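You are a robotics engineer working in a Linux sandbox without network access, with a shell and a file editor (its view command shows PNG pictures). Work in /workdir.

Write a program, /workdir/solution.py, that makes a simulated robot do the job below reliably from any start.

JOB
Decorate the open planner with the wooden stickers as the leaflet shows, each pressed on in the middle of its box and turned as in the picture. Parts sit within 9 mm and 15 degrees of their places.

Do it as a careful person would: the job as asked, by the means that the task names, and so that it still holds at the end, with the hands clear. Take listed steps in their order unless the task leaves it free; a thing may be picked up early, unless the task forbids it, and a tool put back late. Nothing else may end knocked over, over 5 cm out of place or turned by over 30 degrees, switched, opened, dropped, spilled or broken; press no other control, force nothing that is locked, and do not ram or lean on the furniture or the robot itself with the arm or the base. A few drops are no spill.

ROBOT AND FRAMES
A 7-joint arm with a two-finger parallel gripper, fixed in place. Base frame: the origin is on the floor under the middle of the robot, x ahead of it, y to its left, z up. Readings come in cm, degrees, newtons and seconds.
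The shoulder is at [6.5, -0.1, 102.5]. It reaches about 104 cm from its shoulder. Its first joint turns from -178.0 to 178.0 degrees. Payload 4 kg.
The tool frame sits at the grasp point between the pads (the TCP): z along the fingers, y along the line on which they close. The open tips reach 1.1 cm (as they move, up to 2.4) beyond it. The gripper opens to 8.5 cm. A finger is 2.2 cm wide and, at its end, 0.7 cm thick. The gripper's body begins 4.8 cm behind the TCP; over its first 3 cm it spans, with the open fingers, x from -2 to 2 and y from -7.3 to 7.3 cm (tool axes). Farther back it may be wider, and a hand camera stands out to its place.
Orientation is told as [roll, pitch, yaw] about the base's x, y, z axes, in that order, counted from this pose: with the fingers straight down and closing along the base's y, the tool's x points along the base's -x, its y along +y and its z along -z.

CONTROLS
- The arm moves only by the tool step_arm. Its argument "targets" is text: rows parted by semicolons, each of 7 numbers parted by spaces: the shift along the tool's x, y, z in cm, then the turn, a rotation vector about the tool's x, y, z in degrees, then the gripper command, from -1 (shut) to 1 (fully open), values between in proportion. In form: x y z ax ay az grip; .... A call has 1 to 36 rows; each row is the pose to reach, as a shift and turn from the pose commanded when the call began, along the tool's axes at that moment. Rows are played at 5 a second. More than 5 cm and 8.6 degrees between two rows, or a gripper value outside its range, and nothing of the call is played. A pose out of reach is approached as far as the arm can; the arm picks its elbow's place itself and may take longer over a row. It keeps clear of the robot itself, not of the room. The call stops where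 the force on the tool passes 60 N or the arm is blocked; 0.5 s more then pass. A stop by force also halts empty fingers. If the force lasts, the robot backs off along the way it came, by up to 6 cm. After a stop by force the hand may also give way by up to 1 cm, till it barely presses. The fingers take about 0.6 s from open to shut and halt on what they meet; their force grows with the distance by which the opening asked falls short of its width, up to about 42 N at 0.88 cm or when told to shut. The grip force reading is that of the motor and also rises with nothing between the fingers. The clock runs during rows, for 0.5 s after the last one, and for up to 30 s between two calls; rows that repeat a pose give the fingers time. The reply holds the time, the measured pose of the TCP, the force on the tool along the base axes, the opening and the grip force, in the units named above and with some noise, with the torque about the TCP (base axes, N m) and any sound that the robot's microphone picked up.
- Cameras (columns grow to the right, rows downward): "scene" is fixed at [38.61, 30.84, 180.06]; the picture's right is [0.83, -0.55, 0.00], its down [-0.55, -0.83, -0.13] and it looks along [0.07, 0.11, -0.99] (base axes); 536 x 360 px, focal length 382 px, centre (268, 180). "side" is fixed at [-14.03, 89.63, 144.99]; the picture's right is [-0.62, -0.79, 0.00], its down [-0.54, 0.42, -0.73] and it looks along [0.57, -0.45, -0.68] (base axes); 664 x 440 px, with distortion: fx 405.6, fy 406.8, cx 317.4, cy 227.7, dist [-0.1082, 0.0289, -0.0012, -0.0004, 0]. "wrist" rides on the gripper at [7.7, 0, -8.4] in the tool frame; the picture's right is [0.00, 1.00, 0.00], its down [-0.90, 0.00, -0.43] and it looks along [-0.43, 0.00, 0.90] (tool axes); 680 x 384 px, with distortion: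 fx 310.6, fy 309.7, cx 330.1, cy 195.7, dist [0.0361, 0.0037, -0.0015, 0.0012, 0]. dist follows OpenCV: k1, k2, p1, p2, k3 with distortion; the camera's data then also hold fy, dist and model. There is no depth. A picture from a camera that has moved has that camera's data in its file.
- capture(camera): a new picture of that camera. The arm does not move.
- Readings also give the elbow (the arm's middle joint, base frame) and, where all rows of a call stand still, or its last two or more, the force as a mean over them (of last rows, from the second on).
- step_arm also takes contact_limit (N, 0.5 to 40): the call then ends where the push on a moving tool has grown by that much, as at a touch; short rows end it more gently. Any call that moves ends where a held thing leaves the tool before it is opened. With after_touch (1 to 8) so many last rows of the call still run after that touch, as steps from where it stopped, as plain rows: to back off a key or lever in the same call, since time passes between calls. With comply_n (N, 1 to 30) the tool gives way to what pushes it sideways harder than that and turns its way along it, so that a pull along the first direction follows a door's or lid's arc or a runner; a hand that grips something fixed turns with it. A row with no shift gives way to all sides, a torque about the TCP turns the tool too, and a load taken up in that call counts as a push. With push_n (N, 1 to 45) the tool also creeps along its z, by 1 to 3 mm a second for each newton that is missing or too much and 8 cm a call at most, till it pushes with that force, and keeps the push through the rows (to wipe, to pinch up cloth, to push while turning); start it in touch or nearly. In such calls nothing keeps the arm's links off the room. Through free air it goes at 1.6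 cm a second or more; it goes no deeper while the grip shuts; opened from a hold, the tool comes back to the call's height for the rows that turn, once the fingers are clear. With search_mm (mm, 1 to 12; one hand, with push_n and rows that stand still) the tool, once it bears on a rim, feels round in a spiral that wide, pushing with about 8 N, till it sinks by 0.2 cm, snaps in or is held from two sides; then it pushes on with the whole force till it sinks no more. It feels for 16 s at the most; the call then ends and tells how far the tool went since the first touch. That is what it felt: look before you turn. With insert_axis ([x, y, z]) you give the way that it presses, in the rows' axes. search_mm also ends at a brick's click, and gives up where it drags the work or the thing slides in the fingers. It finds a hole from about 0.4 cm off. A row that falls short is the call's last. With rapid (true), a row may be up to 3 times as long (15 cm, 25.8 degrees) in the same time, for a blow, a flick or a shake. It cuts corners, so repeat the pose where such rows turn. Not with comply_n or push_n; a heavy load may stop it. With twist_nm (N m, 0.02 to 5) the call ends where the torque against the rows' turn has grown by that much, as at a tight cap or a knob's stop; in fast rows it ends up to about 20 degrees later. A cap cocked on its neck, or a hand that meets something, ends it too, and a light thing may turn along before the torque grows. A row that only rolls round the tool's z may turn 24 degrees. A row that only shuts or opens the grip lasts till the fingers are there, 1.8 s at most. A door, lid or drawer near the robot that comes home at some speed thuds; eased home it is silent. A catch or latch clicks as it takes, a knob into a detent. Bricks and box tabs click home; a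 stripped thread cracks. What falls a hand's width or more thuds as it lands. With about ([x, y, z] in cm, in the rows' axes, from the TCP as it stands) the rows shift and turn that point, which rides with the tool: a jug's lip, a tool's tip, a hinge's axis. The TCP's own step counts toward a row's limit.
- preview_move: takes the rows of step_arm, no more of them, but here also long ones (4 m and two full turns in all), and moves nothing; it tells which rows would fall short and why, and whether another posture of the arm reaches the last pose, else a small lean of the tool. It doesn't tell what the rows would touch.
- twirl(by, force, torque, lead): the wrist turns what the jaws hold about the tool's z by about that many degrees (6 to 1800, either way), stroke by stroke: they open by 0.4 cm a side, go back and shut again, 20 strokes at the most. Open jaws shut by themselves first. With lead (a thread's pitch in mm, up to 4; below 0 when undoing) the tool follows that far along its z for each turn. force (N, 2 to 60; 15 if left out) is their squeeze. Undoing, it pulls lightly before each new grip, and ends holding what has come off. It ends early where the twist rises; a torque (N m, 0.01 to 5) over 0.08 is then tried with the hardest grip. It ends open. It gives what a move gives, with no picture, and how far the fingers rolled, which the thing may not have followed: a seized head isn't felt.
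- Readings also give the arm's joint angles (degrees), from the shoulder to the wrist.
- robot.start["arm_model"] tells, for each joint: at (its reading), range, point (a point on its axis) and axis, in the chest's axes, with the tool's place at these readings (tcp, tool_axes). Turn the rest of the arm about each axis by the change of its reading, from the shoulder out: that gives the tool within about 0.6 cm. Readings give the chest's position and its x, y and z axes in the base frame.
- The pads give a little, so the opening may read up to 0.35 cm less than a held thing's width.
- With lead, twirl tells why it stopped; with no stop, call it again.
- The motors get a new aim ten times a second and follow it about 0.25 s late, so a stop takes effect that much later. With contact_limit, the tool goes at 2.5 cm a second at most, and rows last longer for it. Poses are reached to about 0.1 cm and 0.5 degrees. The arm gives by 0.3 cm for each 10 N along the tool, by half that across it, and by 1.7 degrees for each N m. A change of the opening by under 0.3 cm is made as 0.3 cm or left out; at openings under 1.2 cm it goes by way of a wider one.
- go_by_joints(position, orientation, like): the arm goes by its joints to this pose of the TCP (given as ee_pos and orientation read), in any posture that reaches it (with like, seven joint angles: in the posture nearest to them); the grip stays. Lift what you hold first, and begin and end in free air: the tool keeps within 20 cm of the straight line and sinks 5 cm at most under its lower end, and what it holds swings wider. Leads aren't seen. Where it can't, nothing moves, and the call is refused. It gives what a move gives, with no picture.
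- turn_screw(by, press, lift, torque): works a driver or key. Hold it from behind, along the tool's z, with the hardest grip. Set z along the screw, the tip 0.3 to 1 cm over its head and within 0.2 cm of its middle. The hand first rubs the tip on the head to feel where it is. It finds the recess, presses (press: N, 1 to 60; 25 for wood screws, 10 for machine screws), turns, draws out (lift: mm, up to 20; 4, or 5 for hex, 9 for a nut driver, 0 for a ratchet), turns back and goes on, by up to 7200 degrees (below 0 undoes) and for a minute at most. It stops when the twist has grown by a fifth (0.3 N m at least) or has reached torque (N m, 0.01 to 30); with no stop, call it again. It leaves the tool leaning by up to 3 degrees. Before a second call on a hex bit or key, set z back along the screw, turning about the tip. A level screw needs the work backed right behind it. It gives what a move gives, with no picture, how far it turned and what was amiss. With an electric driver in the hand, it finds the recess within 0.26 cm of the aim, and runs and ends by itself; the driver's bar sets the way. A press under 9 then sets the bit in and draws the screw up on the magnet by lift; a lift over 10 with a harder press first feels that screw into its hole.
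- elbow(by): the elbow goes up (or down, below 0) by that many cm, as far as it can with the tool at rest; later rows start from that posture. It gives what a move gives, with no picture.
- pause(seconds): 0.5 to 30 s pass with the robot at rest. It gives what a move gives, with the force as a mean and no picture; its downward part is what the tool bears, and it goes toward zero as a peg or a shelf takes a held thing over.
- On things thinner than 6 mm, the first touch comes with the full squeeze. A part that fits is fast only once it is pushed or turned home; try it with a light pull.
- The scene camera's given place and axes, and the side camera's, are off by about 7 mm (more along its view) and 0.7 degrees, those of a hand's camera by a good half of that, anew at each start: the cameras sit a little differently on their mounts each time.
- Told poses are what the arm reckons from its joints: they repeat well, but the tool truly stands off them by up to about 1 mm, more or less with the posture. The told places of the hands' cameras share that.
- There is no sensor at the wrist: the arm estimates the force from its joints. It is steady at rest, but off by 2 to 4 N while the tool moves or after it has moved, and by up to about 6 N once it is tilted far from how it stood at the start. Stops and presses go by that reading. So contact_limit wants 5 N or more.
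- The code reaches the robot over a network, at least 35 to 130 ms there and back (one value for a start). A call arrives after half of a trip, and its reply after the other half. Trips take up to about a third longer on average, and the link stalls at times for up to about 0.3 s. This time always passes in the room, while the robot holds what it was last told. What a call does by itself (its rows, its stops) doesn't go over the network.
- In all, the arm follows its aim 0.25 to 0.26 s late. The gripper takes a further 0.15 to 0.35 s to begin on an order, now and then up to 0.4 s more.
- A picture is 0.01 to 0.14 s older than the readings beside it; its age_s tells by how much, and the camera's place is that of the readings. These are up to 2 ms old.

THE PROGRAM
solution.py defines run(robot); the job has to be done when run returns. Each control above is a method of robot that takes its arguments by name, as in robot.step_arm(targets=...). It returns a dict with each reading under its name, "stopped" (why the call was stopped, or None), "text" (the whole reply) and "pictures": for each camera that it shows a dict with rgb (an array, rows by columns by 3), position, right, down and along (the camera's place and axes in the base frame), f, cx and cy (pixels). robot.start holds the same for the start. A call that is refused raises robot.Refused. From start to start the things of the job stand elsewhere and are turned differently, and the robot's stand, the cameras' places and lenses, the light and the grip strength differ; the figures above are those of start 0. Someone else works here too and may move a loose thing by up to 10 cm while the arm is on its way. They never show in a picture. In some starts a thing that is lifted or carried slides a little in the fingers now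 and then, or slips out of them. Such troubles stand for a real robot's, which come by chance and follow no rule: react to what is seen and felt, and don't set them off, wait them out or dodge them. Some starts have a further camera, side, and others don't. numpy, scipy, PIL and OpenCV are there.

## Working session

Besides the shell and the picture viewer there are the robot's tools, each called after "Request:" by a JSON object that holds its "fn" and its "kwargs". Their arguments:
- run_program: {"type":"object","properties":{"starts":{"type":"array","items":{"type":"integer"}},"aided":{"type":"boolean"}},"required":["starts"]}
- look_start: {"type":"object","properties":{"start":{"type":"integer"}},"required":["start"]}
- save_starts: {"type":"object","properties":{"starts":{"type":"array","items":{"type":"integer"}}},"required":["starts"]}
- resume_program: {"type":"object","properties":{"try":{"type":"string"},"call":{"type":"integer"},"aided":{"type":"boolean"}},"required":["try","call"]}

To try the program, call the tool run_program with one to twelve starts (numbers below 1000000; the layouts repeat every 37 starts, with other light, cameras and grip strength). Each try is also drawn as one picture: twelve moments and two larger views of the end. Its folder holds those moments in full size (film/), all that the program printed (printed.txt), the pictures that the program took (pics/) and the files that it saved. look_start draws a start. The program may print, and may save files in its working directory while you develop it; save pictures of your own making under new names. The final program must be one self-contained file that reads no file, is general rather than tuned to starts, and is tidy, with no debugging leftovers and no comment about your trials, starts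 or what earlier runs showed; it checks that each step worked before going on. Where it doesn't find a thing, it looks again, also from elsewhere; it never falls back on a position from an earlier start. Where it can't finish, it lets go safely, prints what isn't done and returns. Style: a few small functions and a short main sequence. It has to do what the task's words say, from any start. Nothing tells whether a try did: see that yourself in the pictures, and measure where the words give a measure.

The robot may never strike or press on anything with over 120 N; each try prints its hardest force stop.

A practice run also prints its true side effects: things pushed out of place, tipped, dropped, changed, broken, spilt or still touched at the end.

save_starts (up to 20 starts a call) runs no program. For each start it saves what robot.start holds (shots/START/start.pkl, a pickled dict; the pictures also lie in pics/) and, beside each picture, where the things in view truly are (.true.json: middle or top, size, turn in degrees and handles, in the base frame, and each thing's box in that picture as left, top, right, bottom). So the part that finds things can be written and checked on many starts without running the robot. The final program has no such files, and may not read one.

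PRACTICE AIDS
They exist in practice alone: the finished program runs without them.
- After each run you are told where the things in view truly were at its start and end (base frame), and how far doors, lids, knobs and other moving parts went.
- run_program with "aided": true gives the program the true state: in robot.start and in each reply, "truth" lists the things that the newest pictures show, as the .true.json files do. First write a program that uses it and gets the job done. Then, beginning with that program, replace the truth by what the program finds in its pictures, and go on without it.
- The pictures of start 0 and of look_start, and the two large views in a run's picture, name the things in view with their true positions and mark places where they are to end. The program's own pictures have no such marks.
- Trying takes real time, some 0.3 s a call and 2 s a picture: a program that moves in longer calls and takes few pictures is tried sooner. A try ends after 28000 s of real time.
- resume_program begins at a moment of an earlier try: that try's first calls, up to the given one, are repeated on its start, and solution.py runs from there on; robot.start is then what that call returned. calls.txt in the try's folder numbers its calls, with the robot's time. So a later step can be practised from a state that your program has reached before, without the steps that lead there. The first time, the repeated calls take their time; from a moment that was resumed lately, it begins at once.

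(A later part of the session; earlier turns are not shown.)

```bash
cd /workdir && ls && cat -n main.py | sed -n 1,400p
```

```text
aided1.py
arm.py
base.py
bundle.py
cams.py
collect.py
core0.py
dev.py
dev2.py
geo.py
lib0.py
main.py
main_v1.py
mont.py
pics
runs
see.py
shots
show.py
solution.py
start0
t1.py
t2.py
t3.py
t4.py
t5.py
t6.py
t7.py
t8.py
t_pl.py
t_star.py
t_tilt.py
truth.py
v
x_base.py
x_glue.py
x_glue2.py
x_press.py
x_tilt.py
     1	"""Decorates the open planner with the wooden stickers as the leaflet shows.
     2	
     3	The wrist camera finds the planner and the leaflet by their printed lines. The drawings on the leaflet tell what each
     4	sticker looks like and where it goes. Each sticker is then picked, laid in its box, checked and pressed on.
     5	Lengths are in cm, angles in degrees, forces in N.
     6	"""
     7	import cv2
     8	import numpy as np
     9	from scipy.ndimage import binary_fill_holes, map_coordinates
    10	from scipy.optimize import least_squares
    11	from scipy.spatial.transform import Rotation
    12	
    13	# The planner's print, about the middle of its spine. The leaflet shows the same, enlarged and on a slope.
    14	COLUMNS, LEFT_ROWS, RIGHT_ROWS = (1.5, 6.45, 11.4), (-8.35, -3.15, 2.05), (-8.35, -4.35, -0.35, 3.65, 7.65)
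    15	LINES = np.reshape([[-x, LEFT_ROWS[0], -x, LEFT_ROWS[-1]] for x in COLUMNS]
    16	                   + [[-COLUMNS[0], y, -COLUMNS[-1], y] for y in LEFT_ROWS + RIGHT_ROWS[-1:]]
    17	                   + [[COLUMNS[0], y, COLUMNS[-1], y] for y in RIGHT_ROWS]
    18	                   + [[COLUMNS[1], RIGHT_ROWS[0], COLUMNS[1], RIGHT_ROWS[-1]]], (-1, 2, 2))
    19	DISCS = np.reshape([[-1.1, y, 1.1, y] for y in np.linspace(-7.8, 7.8, 7)], (-1, 2, 2))
    20	SPINE = np.array([[[0, -8.8], [0, 8.8]]])
    21	LEAFLET_SCALE, LEAFLET_TILT = 1.42, 60
    22	
    23	# Sizes, and heights over the page, whose own height is measured.
    24	PLANNER, BOARD, THICKNESS = np.array([25.1, 19]), np.array([23, 16]), 0.45
    25	RAIL_OFFSET, RAIL_WIDTH = 4.2, 1.0
    26	PAGE_GUESS, TABLE, RAIL_TOP, LEAFLET_MIDDLE, CARRY, HOVER = 75, -1.2, 0.6, 11.2, 2.3, 7
    27	
    28	# The hand: from the TCP to the fingertips, from these to the wrist, and from the wrist to the shoulder at most.
    29	TIP, HAND, ARM = 2.33, 33.3, 72.8
    30	FINGER_WIDTH, FINGER_THICKNESS, FULL_OPENING = 2.2, 0.7, 8.5
    31	UP, DOWNWARD, CLEAR_SIGHT = np.array([0, 0, 1.0]), np.diag([-1.0, 1, -1]), np.array([-0.26, 0, 0.966])
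    32	
    33	PRESS_FORCE = 35
    34	GOOD_LINES, GOOD_BOARD, GOOD_MATCH, GOOD_PLACE, GOOD_TURN = 0.7, 0.55, 0.7, 0.4, 7
    35	
    36	
    37	class Trouble(Exception):
    38	    """The job can't go on."""
    39	
    40	
    41	# Geometry
    42	
    43	def wrap(angle, period=360):
    44	    return (angle + period / 2) % period - period / 2
    45	
    46	
    47	def pose(x=0, y=0, z=0, yaw=0, tilt=0, roll=0, scale=1):
    48	    """A 4 x 4 frame, turned about the vertical, then about its own x, then about its own z."""
    49	    frame = np.eye(4)
    50	    frame[:3, :3] = Rotation.from_euler('ZXZ', [yaw, tilt, roll], degrees=True).as_matrix() * scale
    51	    frame[:3, 3] = x, y, z
    52	    return frame
    53	
    54	
    55	def origin(frame):
    56	    return frame[:3, 3]
    57	
    58	
    59	def yaw_of(frame):
    60	    return np.degrees(np.arctan2(frame[1, 0], frame[0, 0]))
    61	
    62	
    63	def outof(frame, points):
    64	    """Points given in the frame, as they lie outside it."""
    65	    points = np.asarray(points, float)
    66	    return points @ frame[:3, :points.shape[-1]].T + origin(frame)
    67	
    68	
    69	def into(frame, points):
    70	    return outof(np.linalg.inv(frame), points)
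    71	
    72	
    73	def sample(segments, count):
    74	    """So many points along each segment."""
    75	    return np.linspace(segments[:, 0], segments[:, 1], 2 * count + 1, axis=1)[:, 1::2].reshape(-1, 2)
    76	
    77	
    78	def rim(corners, count=20):
    79	    return sample(np.stack([corners, np.roll(corners, 1, axis=0)], axis=1), count)
    80	
    81	
    82	def depth_in(frame, size, points):
    83	    """How far the deepest of the points lies inside a rectangle; below 0 if all are outside."""
    84	    return (np.divide(size, 2) - abs(into(frame, points)[..., :2])).min(-1).max()
    85	
    86	
    87	def best(results):
    88	    return max(results, key=lambda result: result[0])
    89	
    90	
    91	# Pictures
    92	
    93	class View:
    94	    """An undistorted picture with its camera. mount is the camera's shift and turn from where it is told to be."""
    95	
    96	    def __init__(self, picture, mount):
    97	        self.position, self.mount = np.array(picture['position']), mount
    98	        self.axes = np.array([picture['right'], picture['down'], picture['along']])
    99	        self.eye = self.position - mount[:3] @ self.axes
   100	        self.lens = np.array([[picture['f'], 0, picture['cx']], [0, picture.get('fy', picture['f']), picture['cy']], [0, 0, 1]])
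   101	        maps = cv2.initUndistortRectifyMap(self.lens, np.array(picture.get('dist', np.zeros(5))), None, self.lens,
   102	                                           picture['rgb'].shape[1::-1], cv2.CV_32FC1)
   103	        self.rgb = cv2.remap(picture['rgb'], *maps, cv2.INTER_CUBIC).astype(np.float32)
   104	        grey = self.rgb.mean(2, keepdims=True)
   105	        self.colour = cv2.GaussianBlur(grey + 4 * (self.rgb - grey), (0, 0), 0.6)
   106	        self.wood = cv2.GaussianBlur((self.rgb[..., 0] - self.rgb[..., 2]) / (grey[..., 0] + 40), (0, 0), 1.5)
   107	        grey = cv2.GaussianBlur(grey, (0, 0), 0.7) + 1
   108	        paper = cv2.morphologyEx(grey, cv2.MORPH_CLOSE, np.ones((7, 7)))
   109	        self.lit = paper > 0.4 * np.percentile(paper, 90)
   110	        self.ink = (1 - grey / paper) * self.lit
   111	
   112	    def homography(self, frame, mount=None):
   113	        mount = self.mount if mount is None else mount
   114	        axes = Rotation.from_rotvec(mount[3:], degrees=True).as_matrix() @ self.axes
   115	        return self.lens @ np.column_stack([axes @ frame[:3, :2], axes @ (origin(frame) - self.position) + mount[:3]])
   116	
   117	    def pixels(self, frame, points, mount=None):
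   118	        homography = self.homography(frame, mount)
   119	        rays = points @ homography[:, :2].T + homography[:, 2]
   120	        return rays[..., :2] / np.maximum(rays[..., 2:], 1e-3)
   121	
   122	    def flatten(self, image, frame, size, res):
   123	        """What the image shows on the frame's plane, at res pixels to the cm."""
   124	        width, height = (round(length * res) for length in size)
   125	        grid = np.array([[1, 0, -(width - 1) / 2], [0, -1, (height - 1) / 2], [0, 0, res]]) / res
   126	        return cv2.warpPerspective(image, self.homography(frame) @ grid, (width, height),
   127	                                   flags=cv2.INTER_LINEAR | cv2.WARP_INVERSE_MAP)
   128	
   129	
   130	class Pattern:
   131	    """A flat picture to look for, with the mask of what counts in it and the contrast that is mere noise."""
   132	
   133	    def __init__(self, image, mask, res, noise):
   134	        self.mask, self.res, self.noise = mask.astype(np.float32), res, noise
   135	        image = np.atleast_3d(image)
   136	        self.kernel = ((image - image[mask].mean(0)) * mask[..., None]).astype(np.float32)
   137	        self.kernel /= np.linalg.norm(self.kernel)
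   138	
   139	    def match(self, view, image, frame, leeway):
   140	        """The best correlation within leeway of the frame, and the frame shifted there."""
   141	        size = np.array(self.mask.shape[::-1]) / self.res + np.multiply(leeway, 2)
   142	        flat, count = np.atleast_3d(view.flatten(image, frame, size, self.res)), self.mask.sum()
   143	
   144	        def sums(values, kernel=self.mask):
   145	            return cv2.matchTemplate(values, kernel, cv2.TM_CCORR)
   146	        spread = sums(np.sum(flat ** 2, 2)) - sum(sums(channel) ** 2 for channel in cv2.split(flat)) / count
   147	        scores = sums(flat, self.kernel) / np.sqrt(np.maximum(spread, 0) + count * self.noise ** 2)
   148	        _, score, _, (column, row) = cv2.minMaxLoc(scores)
   149	        return score, frame @ pose(crest(scores[row], column) / self.res, -crest(scores[:, column], row) / self.res)
   150	
   151	
   152	def crest(values, peak):
   153	    """Where the values peak, between their samples, counted from the middle one."""
   154	    before, top, after = np.pad(values, 1, 'reflect')[peak:peak + 3]
   155	    return peak + (after - before) / (4 * top - 2 * before - 2 * after + 1e-6) - (len(values) - 1) / 2
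   156	
   157	
   158	def draw(segments, size, res):
   159	    drawing = np.zeros([round(length * res) for length in size[::-1]], np.float32)
   160	    for start, end in np.round((segments * [1, -1] + np.divide(size, 2)) * res - 0.5).astype(int):
   161	        cv2.line(drawing, start, end, 1)
   162	    return drawing
   163	
   164	
   165	def line_guesses(view, frames, leeway):
   166	    """The likeliest places of the planner's print near these trial frames."""
   167	    drawing = draw(np.concatenate([LINES, DISCS, SPINE]), (25, 19), 16)
   168	    drawing = cv2.resize(drawing, None, fx=0.25, fy=0.25, interpolation=cv2.INTER_AREA)
   169	    pattern = Pattern(cv2.GaussianBlur(drawing, (0, 0), 0.8), cv2.dilate(drawing, np.ones((5, 5))) > 0, 4, 0.01)
   170	    ink = cv2.GaussianBlur(np.minimum(view.ink, 0.12), (0, 0), 1.5)
   171	    matches = sorted((pattern.match(view, ink, frame, leeway) for frame in frames), key=lambda match: -match[0])
   172	    return [frame for _, frame in matches[:10]]
   173	
   174	
   175	def trace_lines(view, frame, mount, reach, least):
   176	    """Seeks ink across the printed lines, up to reach away. Gives the share that has some, of what is in sight or of
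   177	    least; those points; the ink's pixels; and for each the cm across the line per pixel."""
   178	    points = sample(LINES, 20)
   179	    normals = np.repeat(np.sign(LINES[:, 1] - LINES[:, 0])[:, ::-1], 20, axis=0)
   180	    steps = np.linspace(-1, 1, 31)
   181	    tracks = view.pixels(frame, points[:, None] + normals[:, None] * reach * steps[:, None], mount)
   182	    ink = map_coordinates(view.ink, tracks.T[::-1], order=1).T
   183	    peak = np.arange(len(points)), (ink * (1 - 0.6 * steps ** 2)).argmax(1)
   184	    seen = map_coordinates(view.lit, tracks[:, 15].T[::-1], order=0)
   185	    good = seen & (ink[peak] - ink[:, [0, -1]].min(1) > 0.04) & (abs(steps[peak[1]]) < 0.65)
   186	    across = (tracks[:, -1] - tracks[:, 0])[good]
   187	    return (good.sum() / max(seen.sum(), least * len(points)), points[good], tracks[peak][good],
   188	            across * 2 * reach / np.sum(across ** 2, 1, keepdims=True))
   189	
   190	
   191	def adjust(views, traces, model, values, guess, firmness, slack):
   192	    """The values at which the lines, placed by model(values) -> (frame, mount), lie on the traced ink.
   193	    firmness holds each value to its guess."""
   194	    def errors(trial):
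   195	        frame, mount = model(trial)
   196	        return np.concatenate([np.sum((view.pixels(frame, points, mount) - ink) * across, 1)
   197	                               for view, (_, points, ink, across) in zip(views, traces)] + [(trial - guess) * firmness])
   198	    return least_squares(errors, values, loss='cauchy', f_scale=slack, max_nfev=20).x
   199	
   200	
   201	def fit_lines(view, model, guess, firmness, least=0.8):
   202	    """Fits the frame model(values) to the view. Gives the share of the lines that agree, and the frame."""
   203	    values = guess
   204	    for reach in (0.8, 0.6, 0.4, 0.25, 0.2):
   205	        trace = trace_lines(view, model(values), None, reach, least)
   206	        if trace[0] < 0.2:
   207	            break
   208	        values = adjust([view], [trace], lambda v: (model(v), None), values, guess, firmness, reach / 4)
   209	    return trace[0], model(values)
   210	
   211	
   212	def fit_planner(view, guess, least=0.8):
   213	    return fit_lines(view, lambda v: pose(*v), [*origin(guess), yaw_of(guess)], [0, 0, 0.1, 0], least)
   214	
   215	
   216	def fit_leaflet(view, guess):
   217	    return fit_lines(view, lambda v: pose(*v, LEAFLET_SCALE), [*origin(guess), yaw_of(guess), LEAFLET_TILT, 0], [0, 0, 0, 0, 0.1, 0.1])
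   218	
   219	
   220	def find_planner(view, near):
   221	    frames = [pose(*near, yaw) for yaw in range(0, 360, 3)]
   222	    return best(fit_planner(view, guess) for guess in line_guesses(view, frames, 25))
   223	
   224	
   225	def find_leaflet(view, height):
   226	    camera = pose(*view.eye[:2], height, np.degrees(np.arctan2(-view.axes[2, 0], view.axes[2, 1])))
   227	    frames = [camera @ pose(0, distance, 0, turn, LEAFLET_TILT, 0, LEAFLET_SCALE)
   228	              for turn in range(-40, 41, 4) for distance in np.arange(20, 75, 1.2)]
   229	    return best(fit_leaflet(view, guess) for guess in line_guesses(view, frames, (18, 1.5)))
   230	
   231	
   232	def find_board(view, guess, leeway, turns, res=4):
   233	    """A sticker board is a rectangle of wood with other colours round it."""
   234	    image = np.pad(np.ones(BOARD[::-1] * res), 2 * res)
   235	    pattern = Pattern(image, image >= 0, res, 0.04)
   236	    return best(pattern.match(view, view.wood, guess @ pose(yaw=turn), leeway) for turn in turns)
   237	
   238	
   239	def read_drawings(view, leaflet, res=20):
   240	    """For each sticker drawn on the leaflet, its place on the planner and its mask about that place."""
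   241	    size = np.array([24.4, 18])
   242	    flat = cv2.GaussianBlur(view.flatten(view.rgb, leaflet, size, res), (0, 0), 0.6) + 1
   243	    paper = cv2.morphologyEx(cv2.medianBlur(flat, 5), cv2.MORPH_CLOSE, np.ones((4 * res, 4 * res)))
   244	    dark = (1 - flat / cv2.blur(paper, (res, res))).max(2)
   245	    dark -= np.median(dark)
   246	    lines = draw(LINES, size, res)
   247	    marks = (dark > 0.4 * np.median(dark[lines > 0])) & (cv2.dilate(lines, np.ones((7, 7))) == 0)
   248	    marks[:, abs(np.arange(marks.shape[1]) / res - size[0] / 2) < COLUMNS[0]] = False
   249	    marks = cv2.morphologyEx(marks.astype(np.uint8), cv2.MORPH_CLOSE, np.ones((3, 3)))
   250	    for contour in cv2.findContours(marks, cv2.RETR_EXTERNAL, cv2.CHAIN_APPROX_NONE)[0]:
   251	        mask = cv2.drawContours(np.zeros_like(marks), [contour], 0, 1, cv2.FILLED)
   252	        mask = cv2.morphologyEx(mask, cv2.MORPH_CLOSE, cv2.getStructuringElement(cv2.MORPH_ELLIPSE, (9, 9)))
   253	        mask = cv2.morphologyEx(binary_fill_holes(mask).astype(np.uint8), cv2.MORPH_OPEN, np.ones((3, 3)))
   254	        x, y, width, height = cv2.boundingRect(mask)
   255	        if 1.5 * res < min(width, height) and max(width, height) < 4.8 * res and mask.sum() > 0.3 * width * height:
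   256	            place = pose((x + width / 2) / res - size[0] / 2, size[1] / 2 - (y + height / 2) / res)
   257	            yield place, mask[y:y + height, x:x + width], res
   258	
   259	
   260	class Sticker:
   261	    """What the leaflet tells of a sticker, and where it was last seen: frame is the middle of its face."""
   262	
   263	    def __init__(self, view, leaflet, place, mask, res):
   264	        self.place, self.frame, self.pressed = place, None, False
   265	        size = np.array(mask.shape[::-1]) / res
   266	        self.patterns = []
   267	        for pattern_res in (8, 16):
   268	            image = view.flatten(view.colour, leaflet @ place, size, pattern_res)
   269	            inner = cv2.erode(mask, cv2.getStructuringElement(cv2.MORPH_ELLIPSE, (5, 5)), borderValue=0)
   270	            inner = cv2.resize(inner * 255, image.shape[1::-1], interpolation=cv2.INTER_AREA) > 127
   271	            self.patterns.append(Pattern(image, inner, pattern_res, 5))
   272	        hull = cv2.convexHull(cv2.findNonZero(cv2.erode(mask, np.ones((3, 3)), borderValue=0)))[:, 0]
   273	        self.outline = rim(((hull + 0.5) / res - size / 2) * [1, -1])
   274	
   275	    def __str__(self):
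   276	        return 'the sticker for the box at ({:.0f}, {:.0f}) cm on the planner'.format(*origin(self.place))
   277	
   278	    def refine(self, view, guess, leeway=0.4, most_turn=12):
   279	        return best(self.patterns[1].match(view, view.colour, guess @ pose(yaw=turn), leeway)
   280	                    for turn in np.arange(-most_turn, most_turn + 1, 1.5))
   281	
   282	    def find(self, view, guess, leeway):
   283	        """The best match at any turn; of turns that fit about equally, the one nearest to the guess."""
   284	        matches = [self.patterns[0].match(view, view.colour, guess @ pose(yaw=turn), leeway) for turn in range(-30, 330, 10)]
   285	        near, anyhow = (self.refine(view, best(some)[1]) for some in (matches[:7], matches))
   286	        return near if near[0] > anyhow[0] - 0.04 else anyhow
   287	
   288	
   289	class Board:
   290	    """A sticker board: where it was last seen, and how far the robot has slid it."""
   291	
   292	    def __init__(self, frame):
   293	        self.frame, self.slid = frame, np.zeros(3)
   294	
   295	
   296	# The arm
   297	
   298	class Arm:
   299	    """Moves the point between the fingertips. The tool has a turn about its axis and a lean away from the shoulder."""
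   300	
   301	    def __init__(self, robot):
   302	        self.robot, self.state, self.grip, self.mount = robot, robot.start, 1.0, np.zeros(6)
   303	        self.shoulder = np.add(robot.start['chest position'], [*robot.start['arm_model']['point'][0][:2], 0])
   304	        self.camera = (robot.start['pictures']['wrist']['position'] - self.tip) @ self.axes
   305	
   306	    @property
   307	    def axes(self):
   308	        return Rotation.from_euler('xyz', self.state['orientation'], degrees=True).as_matrix() @ DOWNWARD
   309	
   310	    @property
   311	    def tip(self):
   312	        return self.state['ee_pos'] + TIP * self.axes[:, 2]
   313	
   314	    @property
   315	    def frame(self):
   316	        """The frame at the fingertips, with z back up the fingers."""
   317	        return np.vstack([np.column_stack([self.axes @ DOWNWARD, self.tip]), [0, 0, 0, 1]])
   318	
   319	    def bearing(self, point):
   320	        return np.degrees(np.arctan2(point[1] - self.shoulder[1], point[0] - self.shoulder[0]))
   321	
   322	    def facing(self, point):
   323	        """A level frame at the point, with x away from the shoulder."""
   324	        return pose(*point, self.bearing(point))
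   325	
   326	    def turn_for(self, frame):
   327	        return wrap(yaw_of(frame) - self.bearing(origin(frame)) + 180)
   328	
   329	    def attitude(self, point, turn, lean):
   330	        return Rotation.from_euler('ZYZ', [self.bearing(point), -lean, turn - 180], degrees=True).as_matrix() @ DOWNWARD
   331	
   332	    def spare(self, point, lean=0):
   333	        """How much farther the arm could stretch when at this point."""
   334	        return ARM - np.linalg.norm(point - HAND * self.attitude(point, 0, lean)[:, 2] - self.shoulder)
   335	
   336	    def least_lean(self, point):
   337	        return next((lean for lean in np.arange(0, 60, 0.5) if self.spare(point, lean) >= 0), 60)
   338	
   339	    def play(self, rows, **options):
   340	        """Plays rows of shift and rotation; tells whether they ran to their end."""
   341	        targets = '; '.join(' '.join(f'{value:.3f}' for value in (*row, self.grip)) for row in rows)
   342	        self.state = self.robot.step_arm(targets=targets, **options)
   343	        return not self.state['stopped']
   344	
   345	    def move(self, point, turn=None, lean=None):
   346	        """Goes straight to the point, leaning no more than it must unless told to; tells whether it got there."""
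   347	        point = np.asarray(point, float)
   348	        while True:
   349	            start, axes = self.tip, self.axes
   350	            lean_now = np.degrees(np.arctan2(self.facing(start)[:3, 0] @ axes[:, 2], -axes[2, 2]))
   351	            now = np.array([*start, -yaw_of(self.attitude(start, 0, lean_now).T @ axes), lean_now])
   352	            goal = np.array([*point, now[3] if turn is None else turn, self.least_lean(point) if lean is None else lean])
   353	            swing = np.hypot(abs(goal[3] - now[3]) + abs(wrap(self.bearing(point) - self.bearing(start))), goal[4] - now[4])
   354	            count = int(max(np.linalg.norm(point - start) / 3.8, swing / 7.5)) + 1
   355	            rows = []
   356	            for *at, turn_at, lean_at in np.linspace(now, goal, count + 1)[1:21]:
   357	                attitude = self.attitude(at, turn_at, lean_at)
   358	                rows.append([*(at - TIP * attitude[:, 2] - self.state['ee_pos']) @ axes,
   359	                             *Rotation.from_matrix(axes.T @ attitude).as_rotvec(degrees=True)])
   360	            if not self.play(rows) or count <= 20 or np.linalg.norm(self.tip - start) + abs(now[3] - goal[3]) < 1:
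   361	                return not self.state['stopped'] and np.linalg.norm(self.tip - point) < 0.8
   362	
   363	    def shift(self, way, step, **options):
   364	        """Shifts the tool without turning it, by step cm a row."""
   365	        shares = np.linspace(0, 1, int(np.linalg.norm(way) / step) + 2)[1:]
   366	        return self.play([[*share * way @ self.axes, 0, 0, 0] for share in shares], **options)
   367	
   368	    def touch(self, depth):
   369	        """Sinks by at most depth; tells whether it met something."""
   370	        return not self.shift(-depth * UP, 0.12, contact_limit=6)
   371	
   372	    def set_opening(self, opening):
   373	        self.grip = float(np.clip(2 * opening / FULL_OPENING - 1, -1, 1))
   374	        self.play(np.zeros((3, 6)))
   375	
   376	    def look(self):
   377	        return View(self.robot.capture(camera='wrist')['pictures']['wrist'], self.mount)
   378	
   379	    def look_at(self, point, distance, turn=0, lean=0):
   380	        """A picture with the point in the middle of what the fingers leave clear."""
   381	        for lean in range(lean, 80, 2):
   382	            tip = point
   383	            for _ in range(4):
   384	                tip = point - self.attitude(tip, turn, lean) @ (CLEAR_SIGHT * distance + self.camera)
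   385	            if self.spare(tip, lean) >= 0:
   386	                break
   387	        self.move(tip, turn, lean)
   388	        return self.look()
   389	
   390	
   391	# The job
   392	
   393	class Job:
   394	    """What is known of the things on the table, and the steps of the work."""
   395	
   396	    def __init__(self, robot):
   397	        self.arm, self.stickers, self.boards, self.leaflet = Arm(robot), [], [], None
   398	        scene = View(robot.start['pictures']['scene'], np.zeros(6))
   399	        self.planner = pose(*scene.eye + scene.axes[2] * (PAGE_GUESS - scene.eye[2]) / scene.axes[2, 2])
   400	
```

```bash
cd /workdir && cat -n main.py | sed -n 400,800p
```

```text
   400	
   401	    def level(self, point, height):
   402	        """The point, at a height over the page."""
   403	        return np.array([*point[:2], self.planner[2, 3] + height])
   404	
   405	    def rise(self, height):
   406	        climb = self.level(self.arm.tip, height)[2] - self.arm.tip[2]
   407	        return climb < 0.2 or self.arm.move(self.level(self.arm.tip, height))
   408	
   409	    def around(self, point, offsets):
   410	        """Points of the table near this one: so far away from the robot, and so far to its left."""
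   411	        return outof(self.arm.facing(self.level(point, 0)), offsets)
   412	
   413	    def seek_planner(self, distance, offsets=((0, 0), (8, 0), (0, 22), (0, -22), (-15, 0))):
   414	        self.rise(CARRY)
   415	        for point in self.around(origin(self.planner), offsets):
   416	            view = self.arm.look_at(point, distance, lean=15)
   417	            share, frame = find_planner(view, point)
   418	            if share > GOOD_LINES:
   419	                self.planner = pose(*self.level(origin(frame), 0), yaw_of(frame))
   420	                return
   421	        raise Trouble('the planner was not found')
   422	
   423	    def check_planner(self, view):
   424	        """Follows the planner in a close view; if it isn't where it was, seeks it from above and tells so."""
   425	        share, frame = fit_planner(view, self.planner, least=0.25)
   426	        if share > GOOD_LINES and np.linalg.norm(origin(frame) - origin(self.planner)) < 0.8:
   427	            self.planner = pose(*self.level(origin(frame), 0), yaw_of(frame))
   428	            return True
   429	        self.seek_planner(36)
   430	        return False
   431	
   432	    def calibrate(self):
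   433	        """Measures the wrist camera's mounting and the page's height by looking at the planner from several sides."""
   434	        for _ in range(3):
   435	            self.seek_planner(46, ((12, 0), (0, 0), (8, 25), (8, -25), (24, 0)))
   436	            views = [self.arm.look_at(origin(self.planner), *way) for way in ((29, 110, 0), (29, -110, 0), (29, 0, 0), (33, 0, 42))]
   437	            traces = [trace_lines(view, find_planner(view, origin(self.planner))[1], None, 0.25, 0.8) for view in views]
   438	            guess = [*origin(self.planner), yaw_of(self.planner), *self.arm.mount]
   439	            values = adjust(views, traces, lambda v: (pose(*v[:4]), v[4:]), guess, guess, [0] * 4 + [0.1] * 6, 0.2)
   440	            if all(trace_lines(view, pose(*values[:4]), values[4:], 0.2, 0.8)[0] > GOOD_LINES for view in views):
   441	                self.planner, self.arm.mount = pose(*values[:4]), values[4:]
   442	                return
   443	        raise Trouble('the wrist camera could not be calibrated')
   444	
   445	    def read_leaflet(self):
   446	        for point in self.around(origin(self.planner), ((22, 0), (18, 22), (18, -22), (5, 35), (5, -35))):
   447	            point = self.level(point, LEAFLET_MIDDLE)
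   448	            share, frame = find_leaflet(self.arm.look_at(point, 46, lean=62), point[2])
   449	            if share < GOOD_LINES:
   450	                continue
   451	            view = self.arm.look_at(outof(frame, [0, -0.6]), 34, lean=65)
   452	            share, self.leaflet = fit_leaflet(view, frame)
   453	            if share > GOOD_LINES:
   454	                self.stickers = [Sticker(view, self.leaflet, *drawing) for drawing in read_drawings(view, self.leaflet)]
   455	            if self.stickers:
   456	                return
   457	        raise Trouble('the leaflet could not be read')
   458	
   459	    def recognise(self, view, sticker, guess, leeway):
   460	        """Where the view shows this sticker, unless that spot looks more like another one or lies behind the leaflet."""
   461	        score, frame = best(sticker.find(view, pose(*self.level(origin(guess), height + THICKNESS), yaw_of(guess)), leeway)
   462	                            for height in (RAIL_TOP, TABLE / 2))
   463	        if score < GOOD_MATCH or into(self.leaflet, origin(frame))[2] < 0:
   464	            return None
   465	        return None if any(other.find(view, frame, 0.6)[0] > score for other in self.stickers if other is not sticker) else frame
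   466	
   467	    def board_at(self, point):
   468	        return next((board for board in self.boards if depth_in(board.frame, BOARD, point) > 0), None)
   469	
   470	    def see_board(self, point):
   471	        """Looks for a board near the point, then at it from close by. Gives the last view and the board, if any."""
   472	        self.rise(HOVER)
   473	        self.arm.set_opening(FULL_OPENING)
   474	        view = self.arm.look_at(self.level(point, 0), 40, lean=10)
   475	        score, frame = find_board(view, self.arm.facing(self.level(point, RAIL_TOP - 1)), 16, range(-180, 0, 3))
   476	        if score < GOOD_BOARD - 0.1:
   477	            return view, None
   478	        close = self.arm.look_at(origin(frame), 27, wrap(self.arm.turn_for(frame) + 90, 180))
   479	        score, frame = find_board(close, frame, 6, np.arange(-15, 16, 1.5))
   480	        if score < GOOD_BOARD:
   481	            return view, None
   482	        board = next((board for board in self.boards if np.linalg.norm(origin(board.frame) - origin(frame)) < 14), None)
   483	        if board is None:
   484	            self.boards.append(board := Board(frame))
   485	        board.frame = frame
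   486	        return close, board
   487	
   488	    def search(self, wanted):
   489	        """Scans the table, first where they were last seen, till the wanted stickers are found; tells whether they are."""
   490	        points = [origin(sticker.frame) for sticker in wanted if sticker.frame is not None]
   491	        points += [*self.around(origin(self.planner), ((-4, -29), (-4, 29), (0, 0), (-14, -42), (-14, 42), (8, -24), (8, 24), (-15, 0)))]
   492	        missing = set(wanted)
   493	        for point in points:
   494	            view, board = self.see_board(point)
   495	            middle = self.arm.facing(point) @ pose(yaw=-90) if board is None else board.frame
   496	            for sticker in (sticker for sticker in self.stickers if sticker in missing or not sticker.pressed):
   497	                guess = pose(*origin(middle), yaw_of(middle if sticker.frame is None else sticker.frame))
   498	                frame = self.recognise(view, sticker, guess, 16)
   499	                if frame is not None:
   500	                    sticker.frame = frame
   501	                    missing.discard(sticker)
   502	            if not missing:
   503	                break
   504	        return not missing
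   505	
   506	    def locate(self, sticker):
   507	        """Sights the sticker from two places, which also gives its height. Gives the view from right above it."""
   508	        arm, views, frames = self.arm, [], [sticker.frame]
   509	        for aside in (7, 0):
   510	            above = self.level(origin(frames[-1]), HOVER)
   511	            across = arm.attitude(above, arm.turn_for(arm.frame), 0)[:, 1]
   512	            self.rise(CARRY)
   513	            arm.move(above - np.copysign(aside, across @ (above - arm.shoulder)) * across)
   514	            views.append(arm.look())
   515	            frames.append(self.recognise(views[-1], sticker, frames[-1], 2.5))
   516	            if frames[-1] is None:
   517	                return None
   518	        frames = frames[1:]
   519	        for _ in range(2):
   520	            eyes = [view.eye for view in views]
   521	            rays = [(origin(frame) - eye) / (frame[2, 3] - eye[2]) for frame, eye in zip(frames, eyes)]
   522	            feet = [eye - ray * eye[2] for eye, ray in zip(eyes, rays)]
   523	            height = (feet[1] - feet[0]) @ (rays[0] - rays[1]) / np.sum((rays[0] - rays[1]) ** 2)
   524	            frames = [sticker.refine(view, pose(*foot + ray * height, yaw_of(frames[1])))[1] for view, foot, ray in zip(views, feet, rays)]
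   525	        if np.linalg.norm(origin(frames[0]) - origin(frames[1])) > 0.35 or not TABLE - 0.3 < height - self.planner[2, 3] < CARRY:
   526	            return None
   527	        sticker.frame = frames[1]
   528	        return views[1]
   529	
   530	    def crowding(self, sticker, hand, span):
   531	        """How far fingers that span so much would run into the discs or another sticker."""
   532	        points = [outof(self.planner, sample(DISCS, 8))]
   533	        for other in self.stickers:
   534	            if other is not sticker and other.frame is not None:
   535	                points.append(outof(self.planner @ other.place if other.pressed else other.frame, other.outline))
   536	        return max(0, depth_in(hand, (FINGER_WIDTH + 0.5, span + 2 * FINGER_THICKNESS + 0.5), np.concatenate(points)))
   537	
   538	    def plan_grasp(self, sticker):
   539	        """The hand's frame in the sticker's, and the width there. The pads must hold it squarely, both fingertips must
   540	        rest on what it lies on, and there must be room for the fingers and the wrist's turn, here and in its box."""
   541	        choices, board = [], self.board_at(origin(sticker.frame))
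   542	        for angle in range(0, 360, 5):
   543	            x, y = into(pose(yaw=angle), sticker.outline)[:, :2].T
   544	            width, near, far = np.ptp(y), x[y < y.min() + 0.07], x[y > y.max() - 0.07]
   545	            held = np.clip(near.mean(), far.min(), far.max())
   546	            held = np.clip(held, near.min(), near.max()), held
   547	            middle = np.clip(0, max(held) - 0.6, min(held) + 0.6)
   548	            skew = max(near.min() - far.max(), far.min() - near.max(), -0.4) / width
   549	            grasp = pose(yaw=angle) @ pose(middle, (y.min() + y.max()) / 2)
   550	            cost = 3 * skew + 0.2 * width + 0.5 * abs(middle)
   551	            for frame in (sticker.frame, self.planner @ sticker.place):
   552	                turn = abs(self.arm.turn_for(frame @ grasp))
   553	                cost += 4 * self.crowding(sticker, frame @ grasp, width + 1) + turn / 1000 + max(0, turn - 140) / 10
   554	            if board is not None:
   555	                rail = pose(*origin(sticker.frame), yaw_of(board.frame))
   556	                for side in (-1, 1):
   557	                    edge = outof(sticker.frame @ grasp, [[end * FINGER_WIDTH / 2, side * (width + 1.2) / 2] for end in (-1, 1)])
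   558	                    cost += 5 * max(0, 0.6 - np.ptp(np.clip(into(rail, edge)[:, 1], -RAIL_WIDTH / 2, RAIL_WIDTH / 2)))
   559	            choices.append((-cost, grasp, width))
   560	        return best(choices)[1:]
   561	
   562	    def pick(self, sticker):
   563	        """Grips the sticker with the fingertips level with its underside, clear of the glue. Gives the grasp."""
   564	        arm = self.arm
   565	        grasp, width = self.plan_grasp(sticker)
   566	        hand = sticker.frame @ grasp
   567	        floor = origin(hand) - THICKNESS * UP
   568	        arm.set_opening(width + 1.2)
   569	        if not (arm.move(self.level(floor, CARRY + 0.5), arm.turn_for(hand)) and arm.move(floor + 0.8 * UP, arm.turn_for(hand))):
   570	            return None
   571	        if not arm.touch(1.5) or not -0.55 < arm.tip[2] - floor[2] < 0.32:
   572	            return None
   573	        arm.set_opening(0)
   574	        if abs(arm.state['opening'] - width) > 0.7:
   575	            arm.set_opening(width + 1.2)
   576	            return None
   577	        return grasp if arm.shift((self.level(floor, CARRY) - floor), 0.8) else None
   578	
   579	    def lay(self, sticker, grasp):
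   580	        """Carries the sticker to its box, looks how it sits in the fingers, and sets it down there."""
   581	        arm = self.arm
   582	        for _ in range(3):
   583	            hand = self.planner @ sticker.place @ grasp
   584	            arm.move(self.level(origin(hand), CARRY), arm.turn_for(hand))
   585	            if arm.state['opening'] < 1:
   586	                break
   587	            view, fingers = arm.look(), arm.frame @ pose(z=THICKNESS)
   588	            score, held = sticker.find(view, fingers @ np.linalg.inv(grasp), 1.2)
   589	            if score > 0.4:
   590	                grasp = np.linalg.inv(held) @ fingers
   591	            if self.check_planner(view):
   592	                hand = self.planner @ sticker.place @ grasp
   593	                start = 0.6 + 2 * np.sin(np.radians(arm.least_lean(origin(hand))))
   594	                if arm.move(self.level(origin(hand), start), arm.turn_for(hand)) and arm.touch(start + 0.6):
   595	                    break
   596	        sticker.frame = pose(*arm.tip, yaw_of(arm.frame)) @ np.linalg.inv(grasp)
   597	        if arm.state['opening'] > 1:
   598	            arm.set_opening(arm.state['opening'] + 1)
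   599	        arm.shift(CARRY * UP, 0.8)
   600	
   601	    def in_place(self, sticker, distance=GOOD_PLACE, turn=GOOD_TURN):
   602	        error = np.linalg.inv(self.planner @ sticker.place) @ sticker.frame
   603	        return np.hypot(*error[:2, 3]) < distance and abs(yaw_of(error)) < turn
   604	
   605	    def press(self, sticker):
   606	        """Presses the sticker on with the shut fingertips; tells whether it was under them and took the force."""
   607	        arm, top = self.arm, self.level(origin(sticker.frame), THICKNESS)
   608	        arm.set_opening(0)
   609	        if not (arm.move(top + 0.8 * UP) and arm.touch(1.3)) or abs(arm.tip[2] - top[2]) > 0.3:
   610	            return False
   611	        arm.play(np.zeros((14, 6)), push_n=PRESS_FORCE, insert_axis=(-UP @ arm.axes).tolist(), comply_n=3)
   612	        force = arm.state['force'][2]
   613	        arm.shift(HOVER * UP, 1)
   614	        return force > 0.8 * PRESS_FORCE
   615	
   616	    def slide(self, board, way):
   617	        """Takes the board by a free stretch of rail and slides it, with the stickers on it."""
   618	        arm = self.arm
   619	        spots = [board.frame @ pose(x, y) for x in np.arange(-8, 8.1, 0.5) for y in (-RAIL_OFFSET, RAIL_OFFSET)]
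   620	        spot = max(spots, key=lambda spot: min(arm.spare(origin(spot)), arm.spare(origin(spot) + way), 1)
   621	                   - 20 * self.crowding(None, spot, 4) - 0.05 * np.linalg.norm(origin(spot) - origin(board.frame)))
   622	        grip, turn = self.level(origin(spot), RAIL_TOP - 0.5), wrap(arm.turn_for(spot), 180)
   623	        lean = max(arm.least_lean(grip), arm.least_lean(grip + way))
   624	        arm.set_opening(RAIL_WIDTH + 2.6)
   625	        if arm.move(self.level(grip, CARRY + 1), turn) and arm.move(grip + 1.2 * UP, turn, lean) and not arm.touch(1.2):
   626	            arm.set_opening(0)
   627	            start = arm.tip
   628	            if abs(arm.state['opening'] - RAIL_WIDTH) < 0.5:
   629	                arm.shift(way, 0.8)
   630	            slid = pose(*(arm.tip - start)[:2])
   631	            for sticker in self.stickers:
   632	                if sticker.frame is not None and self.board_at(origin(sticker.frame)) is board:
   633	                    sticker.frame = slid @ sticker.frame
   634	            board.frame, board.slid = slid @ board.frame, board.slid + origin(slid)
   635	            arm.set_opening(RAIL_WIDTH + 1.5)
   636	        arm.shift(CARRY * UP, 1)
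   637	
   638	    def draw_nearer(self, board):
   639	        """Slides the board the shortest way that brings its stickers within upright reach and keeps it off the planner."""
   640	        if self.see_board(origin(board.frame))[1] is not board:
   641	            return
   642	        riders = [origin(s.frame) for s in self.stickers if s.frame is not None and self.board_at(origin(s.frame)) is board]
   643	        edge = outof(board.frame, rim(np.array([[1, 1], [1, -1], [-1, -1], [-1, 1]]) * (BOARD + [1, 0]) / 2))
   644	        outward = self.arm.facing(origin(board.frame))
   645	        for length in np.arange(1, 14, 0.5):
   646	            for angle in sorted(range(-70, 71, 5), key=abs):
   647	                way = -length * (outward @ pose(yaw=angle))[:3, 0]
   648	                if (all(self.arm.spare(point + way) > 0.8 for point in riders)
   649	                        and all(depth_in(self.planner, PLANNER, edge + way * share) < -0.5 for share in (0.5, 1))):
   650	                    return self.slide(board, way)
   651	
   652	    def put_back(self, board):
   653	        for _ in range(3):
   654	            if np.linalg.norm(board.slid) > 1.5 and self.see_board(origin(board.frame))[1] is board:
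   655	                self.slide(board, -board.slid)
   656	
   657	    def apply(self, sticker):
   658	        """Looks, and does the next thing that the sticker needs, till it is pressed on."""
   659	        for _ in range(10):
   660	            view = None if sticker.frame is None else self.locate(sticker)
   661	            if view is None:
   662	                if not self.search([sticker]):
   663	                    return
   664	                continue
   665	            board = self.board_at(origin(sticker.frame))
   666	            if board is None and depth_in(self.planner, PLANNER, origin(sticker.frame)) > 0 and not self.check_planner(view):
   667	                continue
   668	            if self.in_place(sticker):
   669	                sticker.pressed = self.press(sticker)
   670	                if sticker.pressed:
   671	                    return
   672	            elif board is not None and self.arm.spare(origin(sticker.frame)) < 0:
   673	                self.draw_nearer(board)
   674	            elif (grasp := self.pick(sticker)) is not None:
   675	                self.lay(sticker, grasp)
   676	
   677	    def inspect(self):
   678	        """Checks from above that each pressed sticker lies in its box; one that has left it is no longer taken as pressed."""
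   679	        self.rise(HOVER)
   680	        self.arm.set_opening(FULL_OPENING)
   681	        for _ in range(2):
   682	            view = self.arm.look_at(origin(self.planner), 27, wrap(self.arm.turn_for(self.planner) + 90, 180))
   683	            if self.check_planner(view):
   684	                break
   685	        for sticker in self.stickers:
   686	            if sticker.pressed:
   687	                score, sticker.frame = sticker.find(view, self.planner @ sticker.place @ pose(z=THICKNESS), 1.5)
   688	                sticker.pressed = score > 0.6 and self.in_place(sticker, 0.8, 14)
   689	
   690	    def withdraw(self):
   691	        """Sets down whatever is held and lifts the open hand clear."""
   692	        arm = self.arm
   693	        if arm.grip == -1 and arm.state['opening'] > 0.5:
   694	            arm.touch(CARRY - TABLE + 0.5)
   695	            arm.set_opening(arm.state['opening'] + 1)
   696	        self.rise(2 * HOVER)
   697	        arm.set_opening(FULL_OPENING)
   698	
   699	
   700	def run(robot):
   701	    job = Job(robot)
   702	    try:
   703	        job.calibrate()
   704	        job.read_leaflet()
   705	        job.search(job.stickers)
   706	        for _ in range(3):
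   707	            for sticker in job.stickers:
   708	                if not sticker.pressed:
   709	                    job.apply(sticker)
   710	            for board in job.boards:
   711	                job.put_back(board)
   712	            job.inspect()
   713	            if all(sticker.pressed for sticker in job.stickers):
   714	                break
   715	    except (Trouble, robot.Refused) as reason:
   716	        print('The job is not done:', reason)
   717	    job.withdraw()
   718	    for sticker in job.stickers:
   719	        if not sticker.pressed:
   720	            print(f'Not done: {sticker} is not pressed on in its place.')
```

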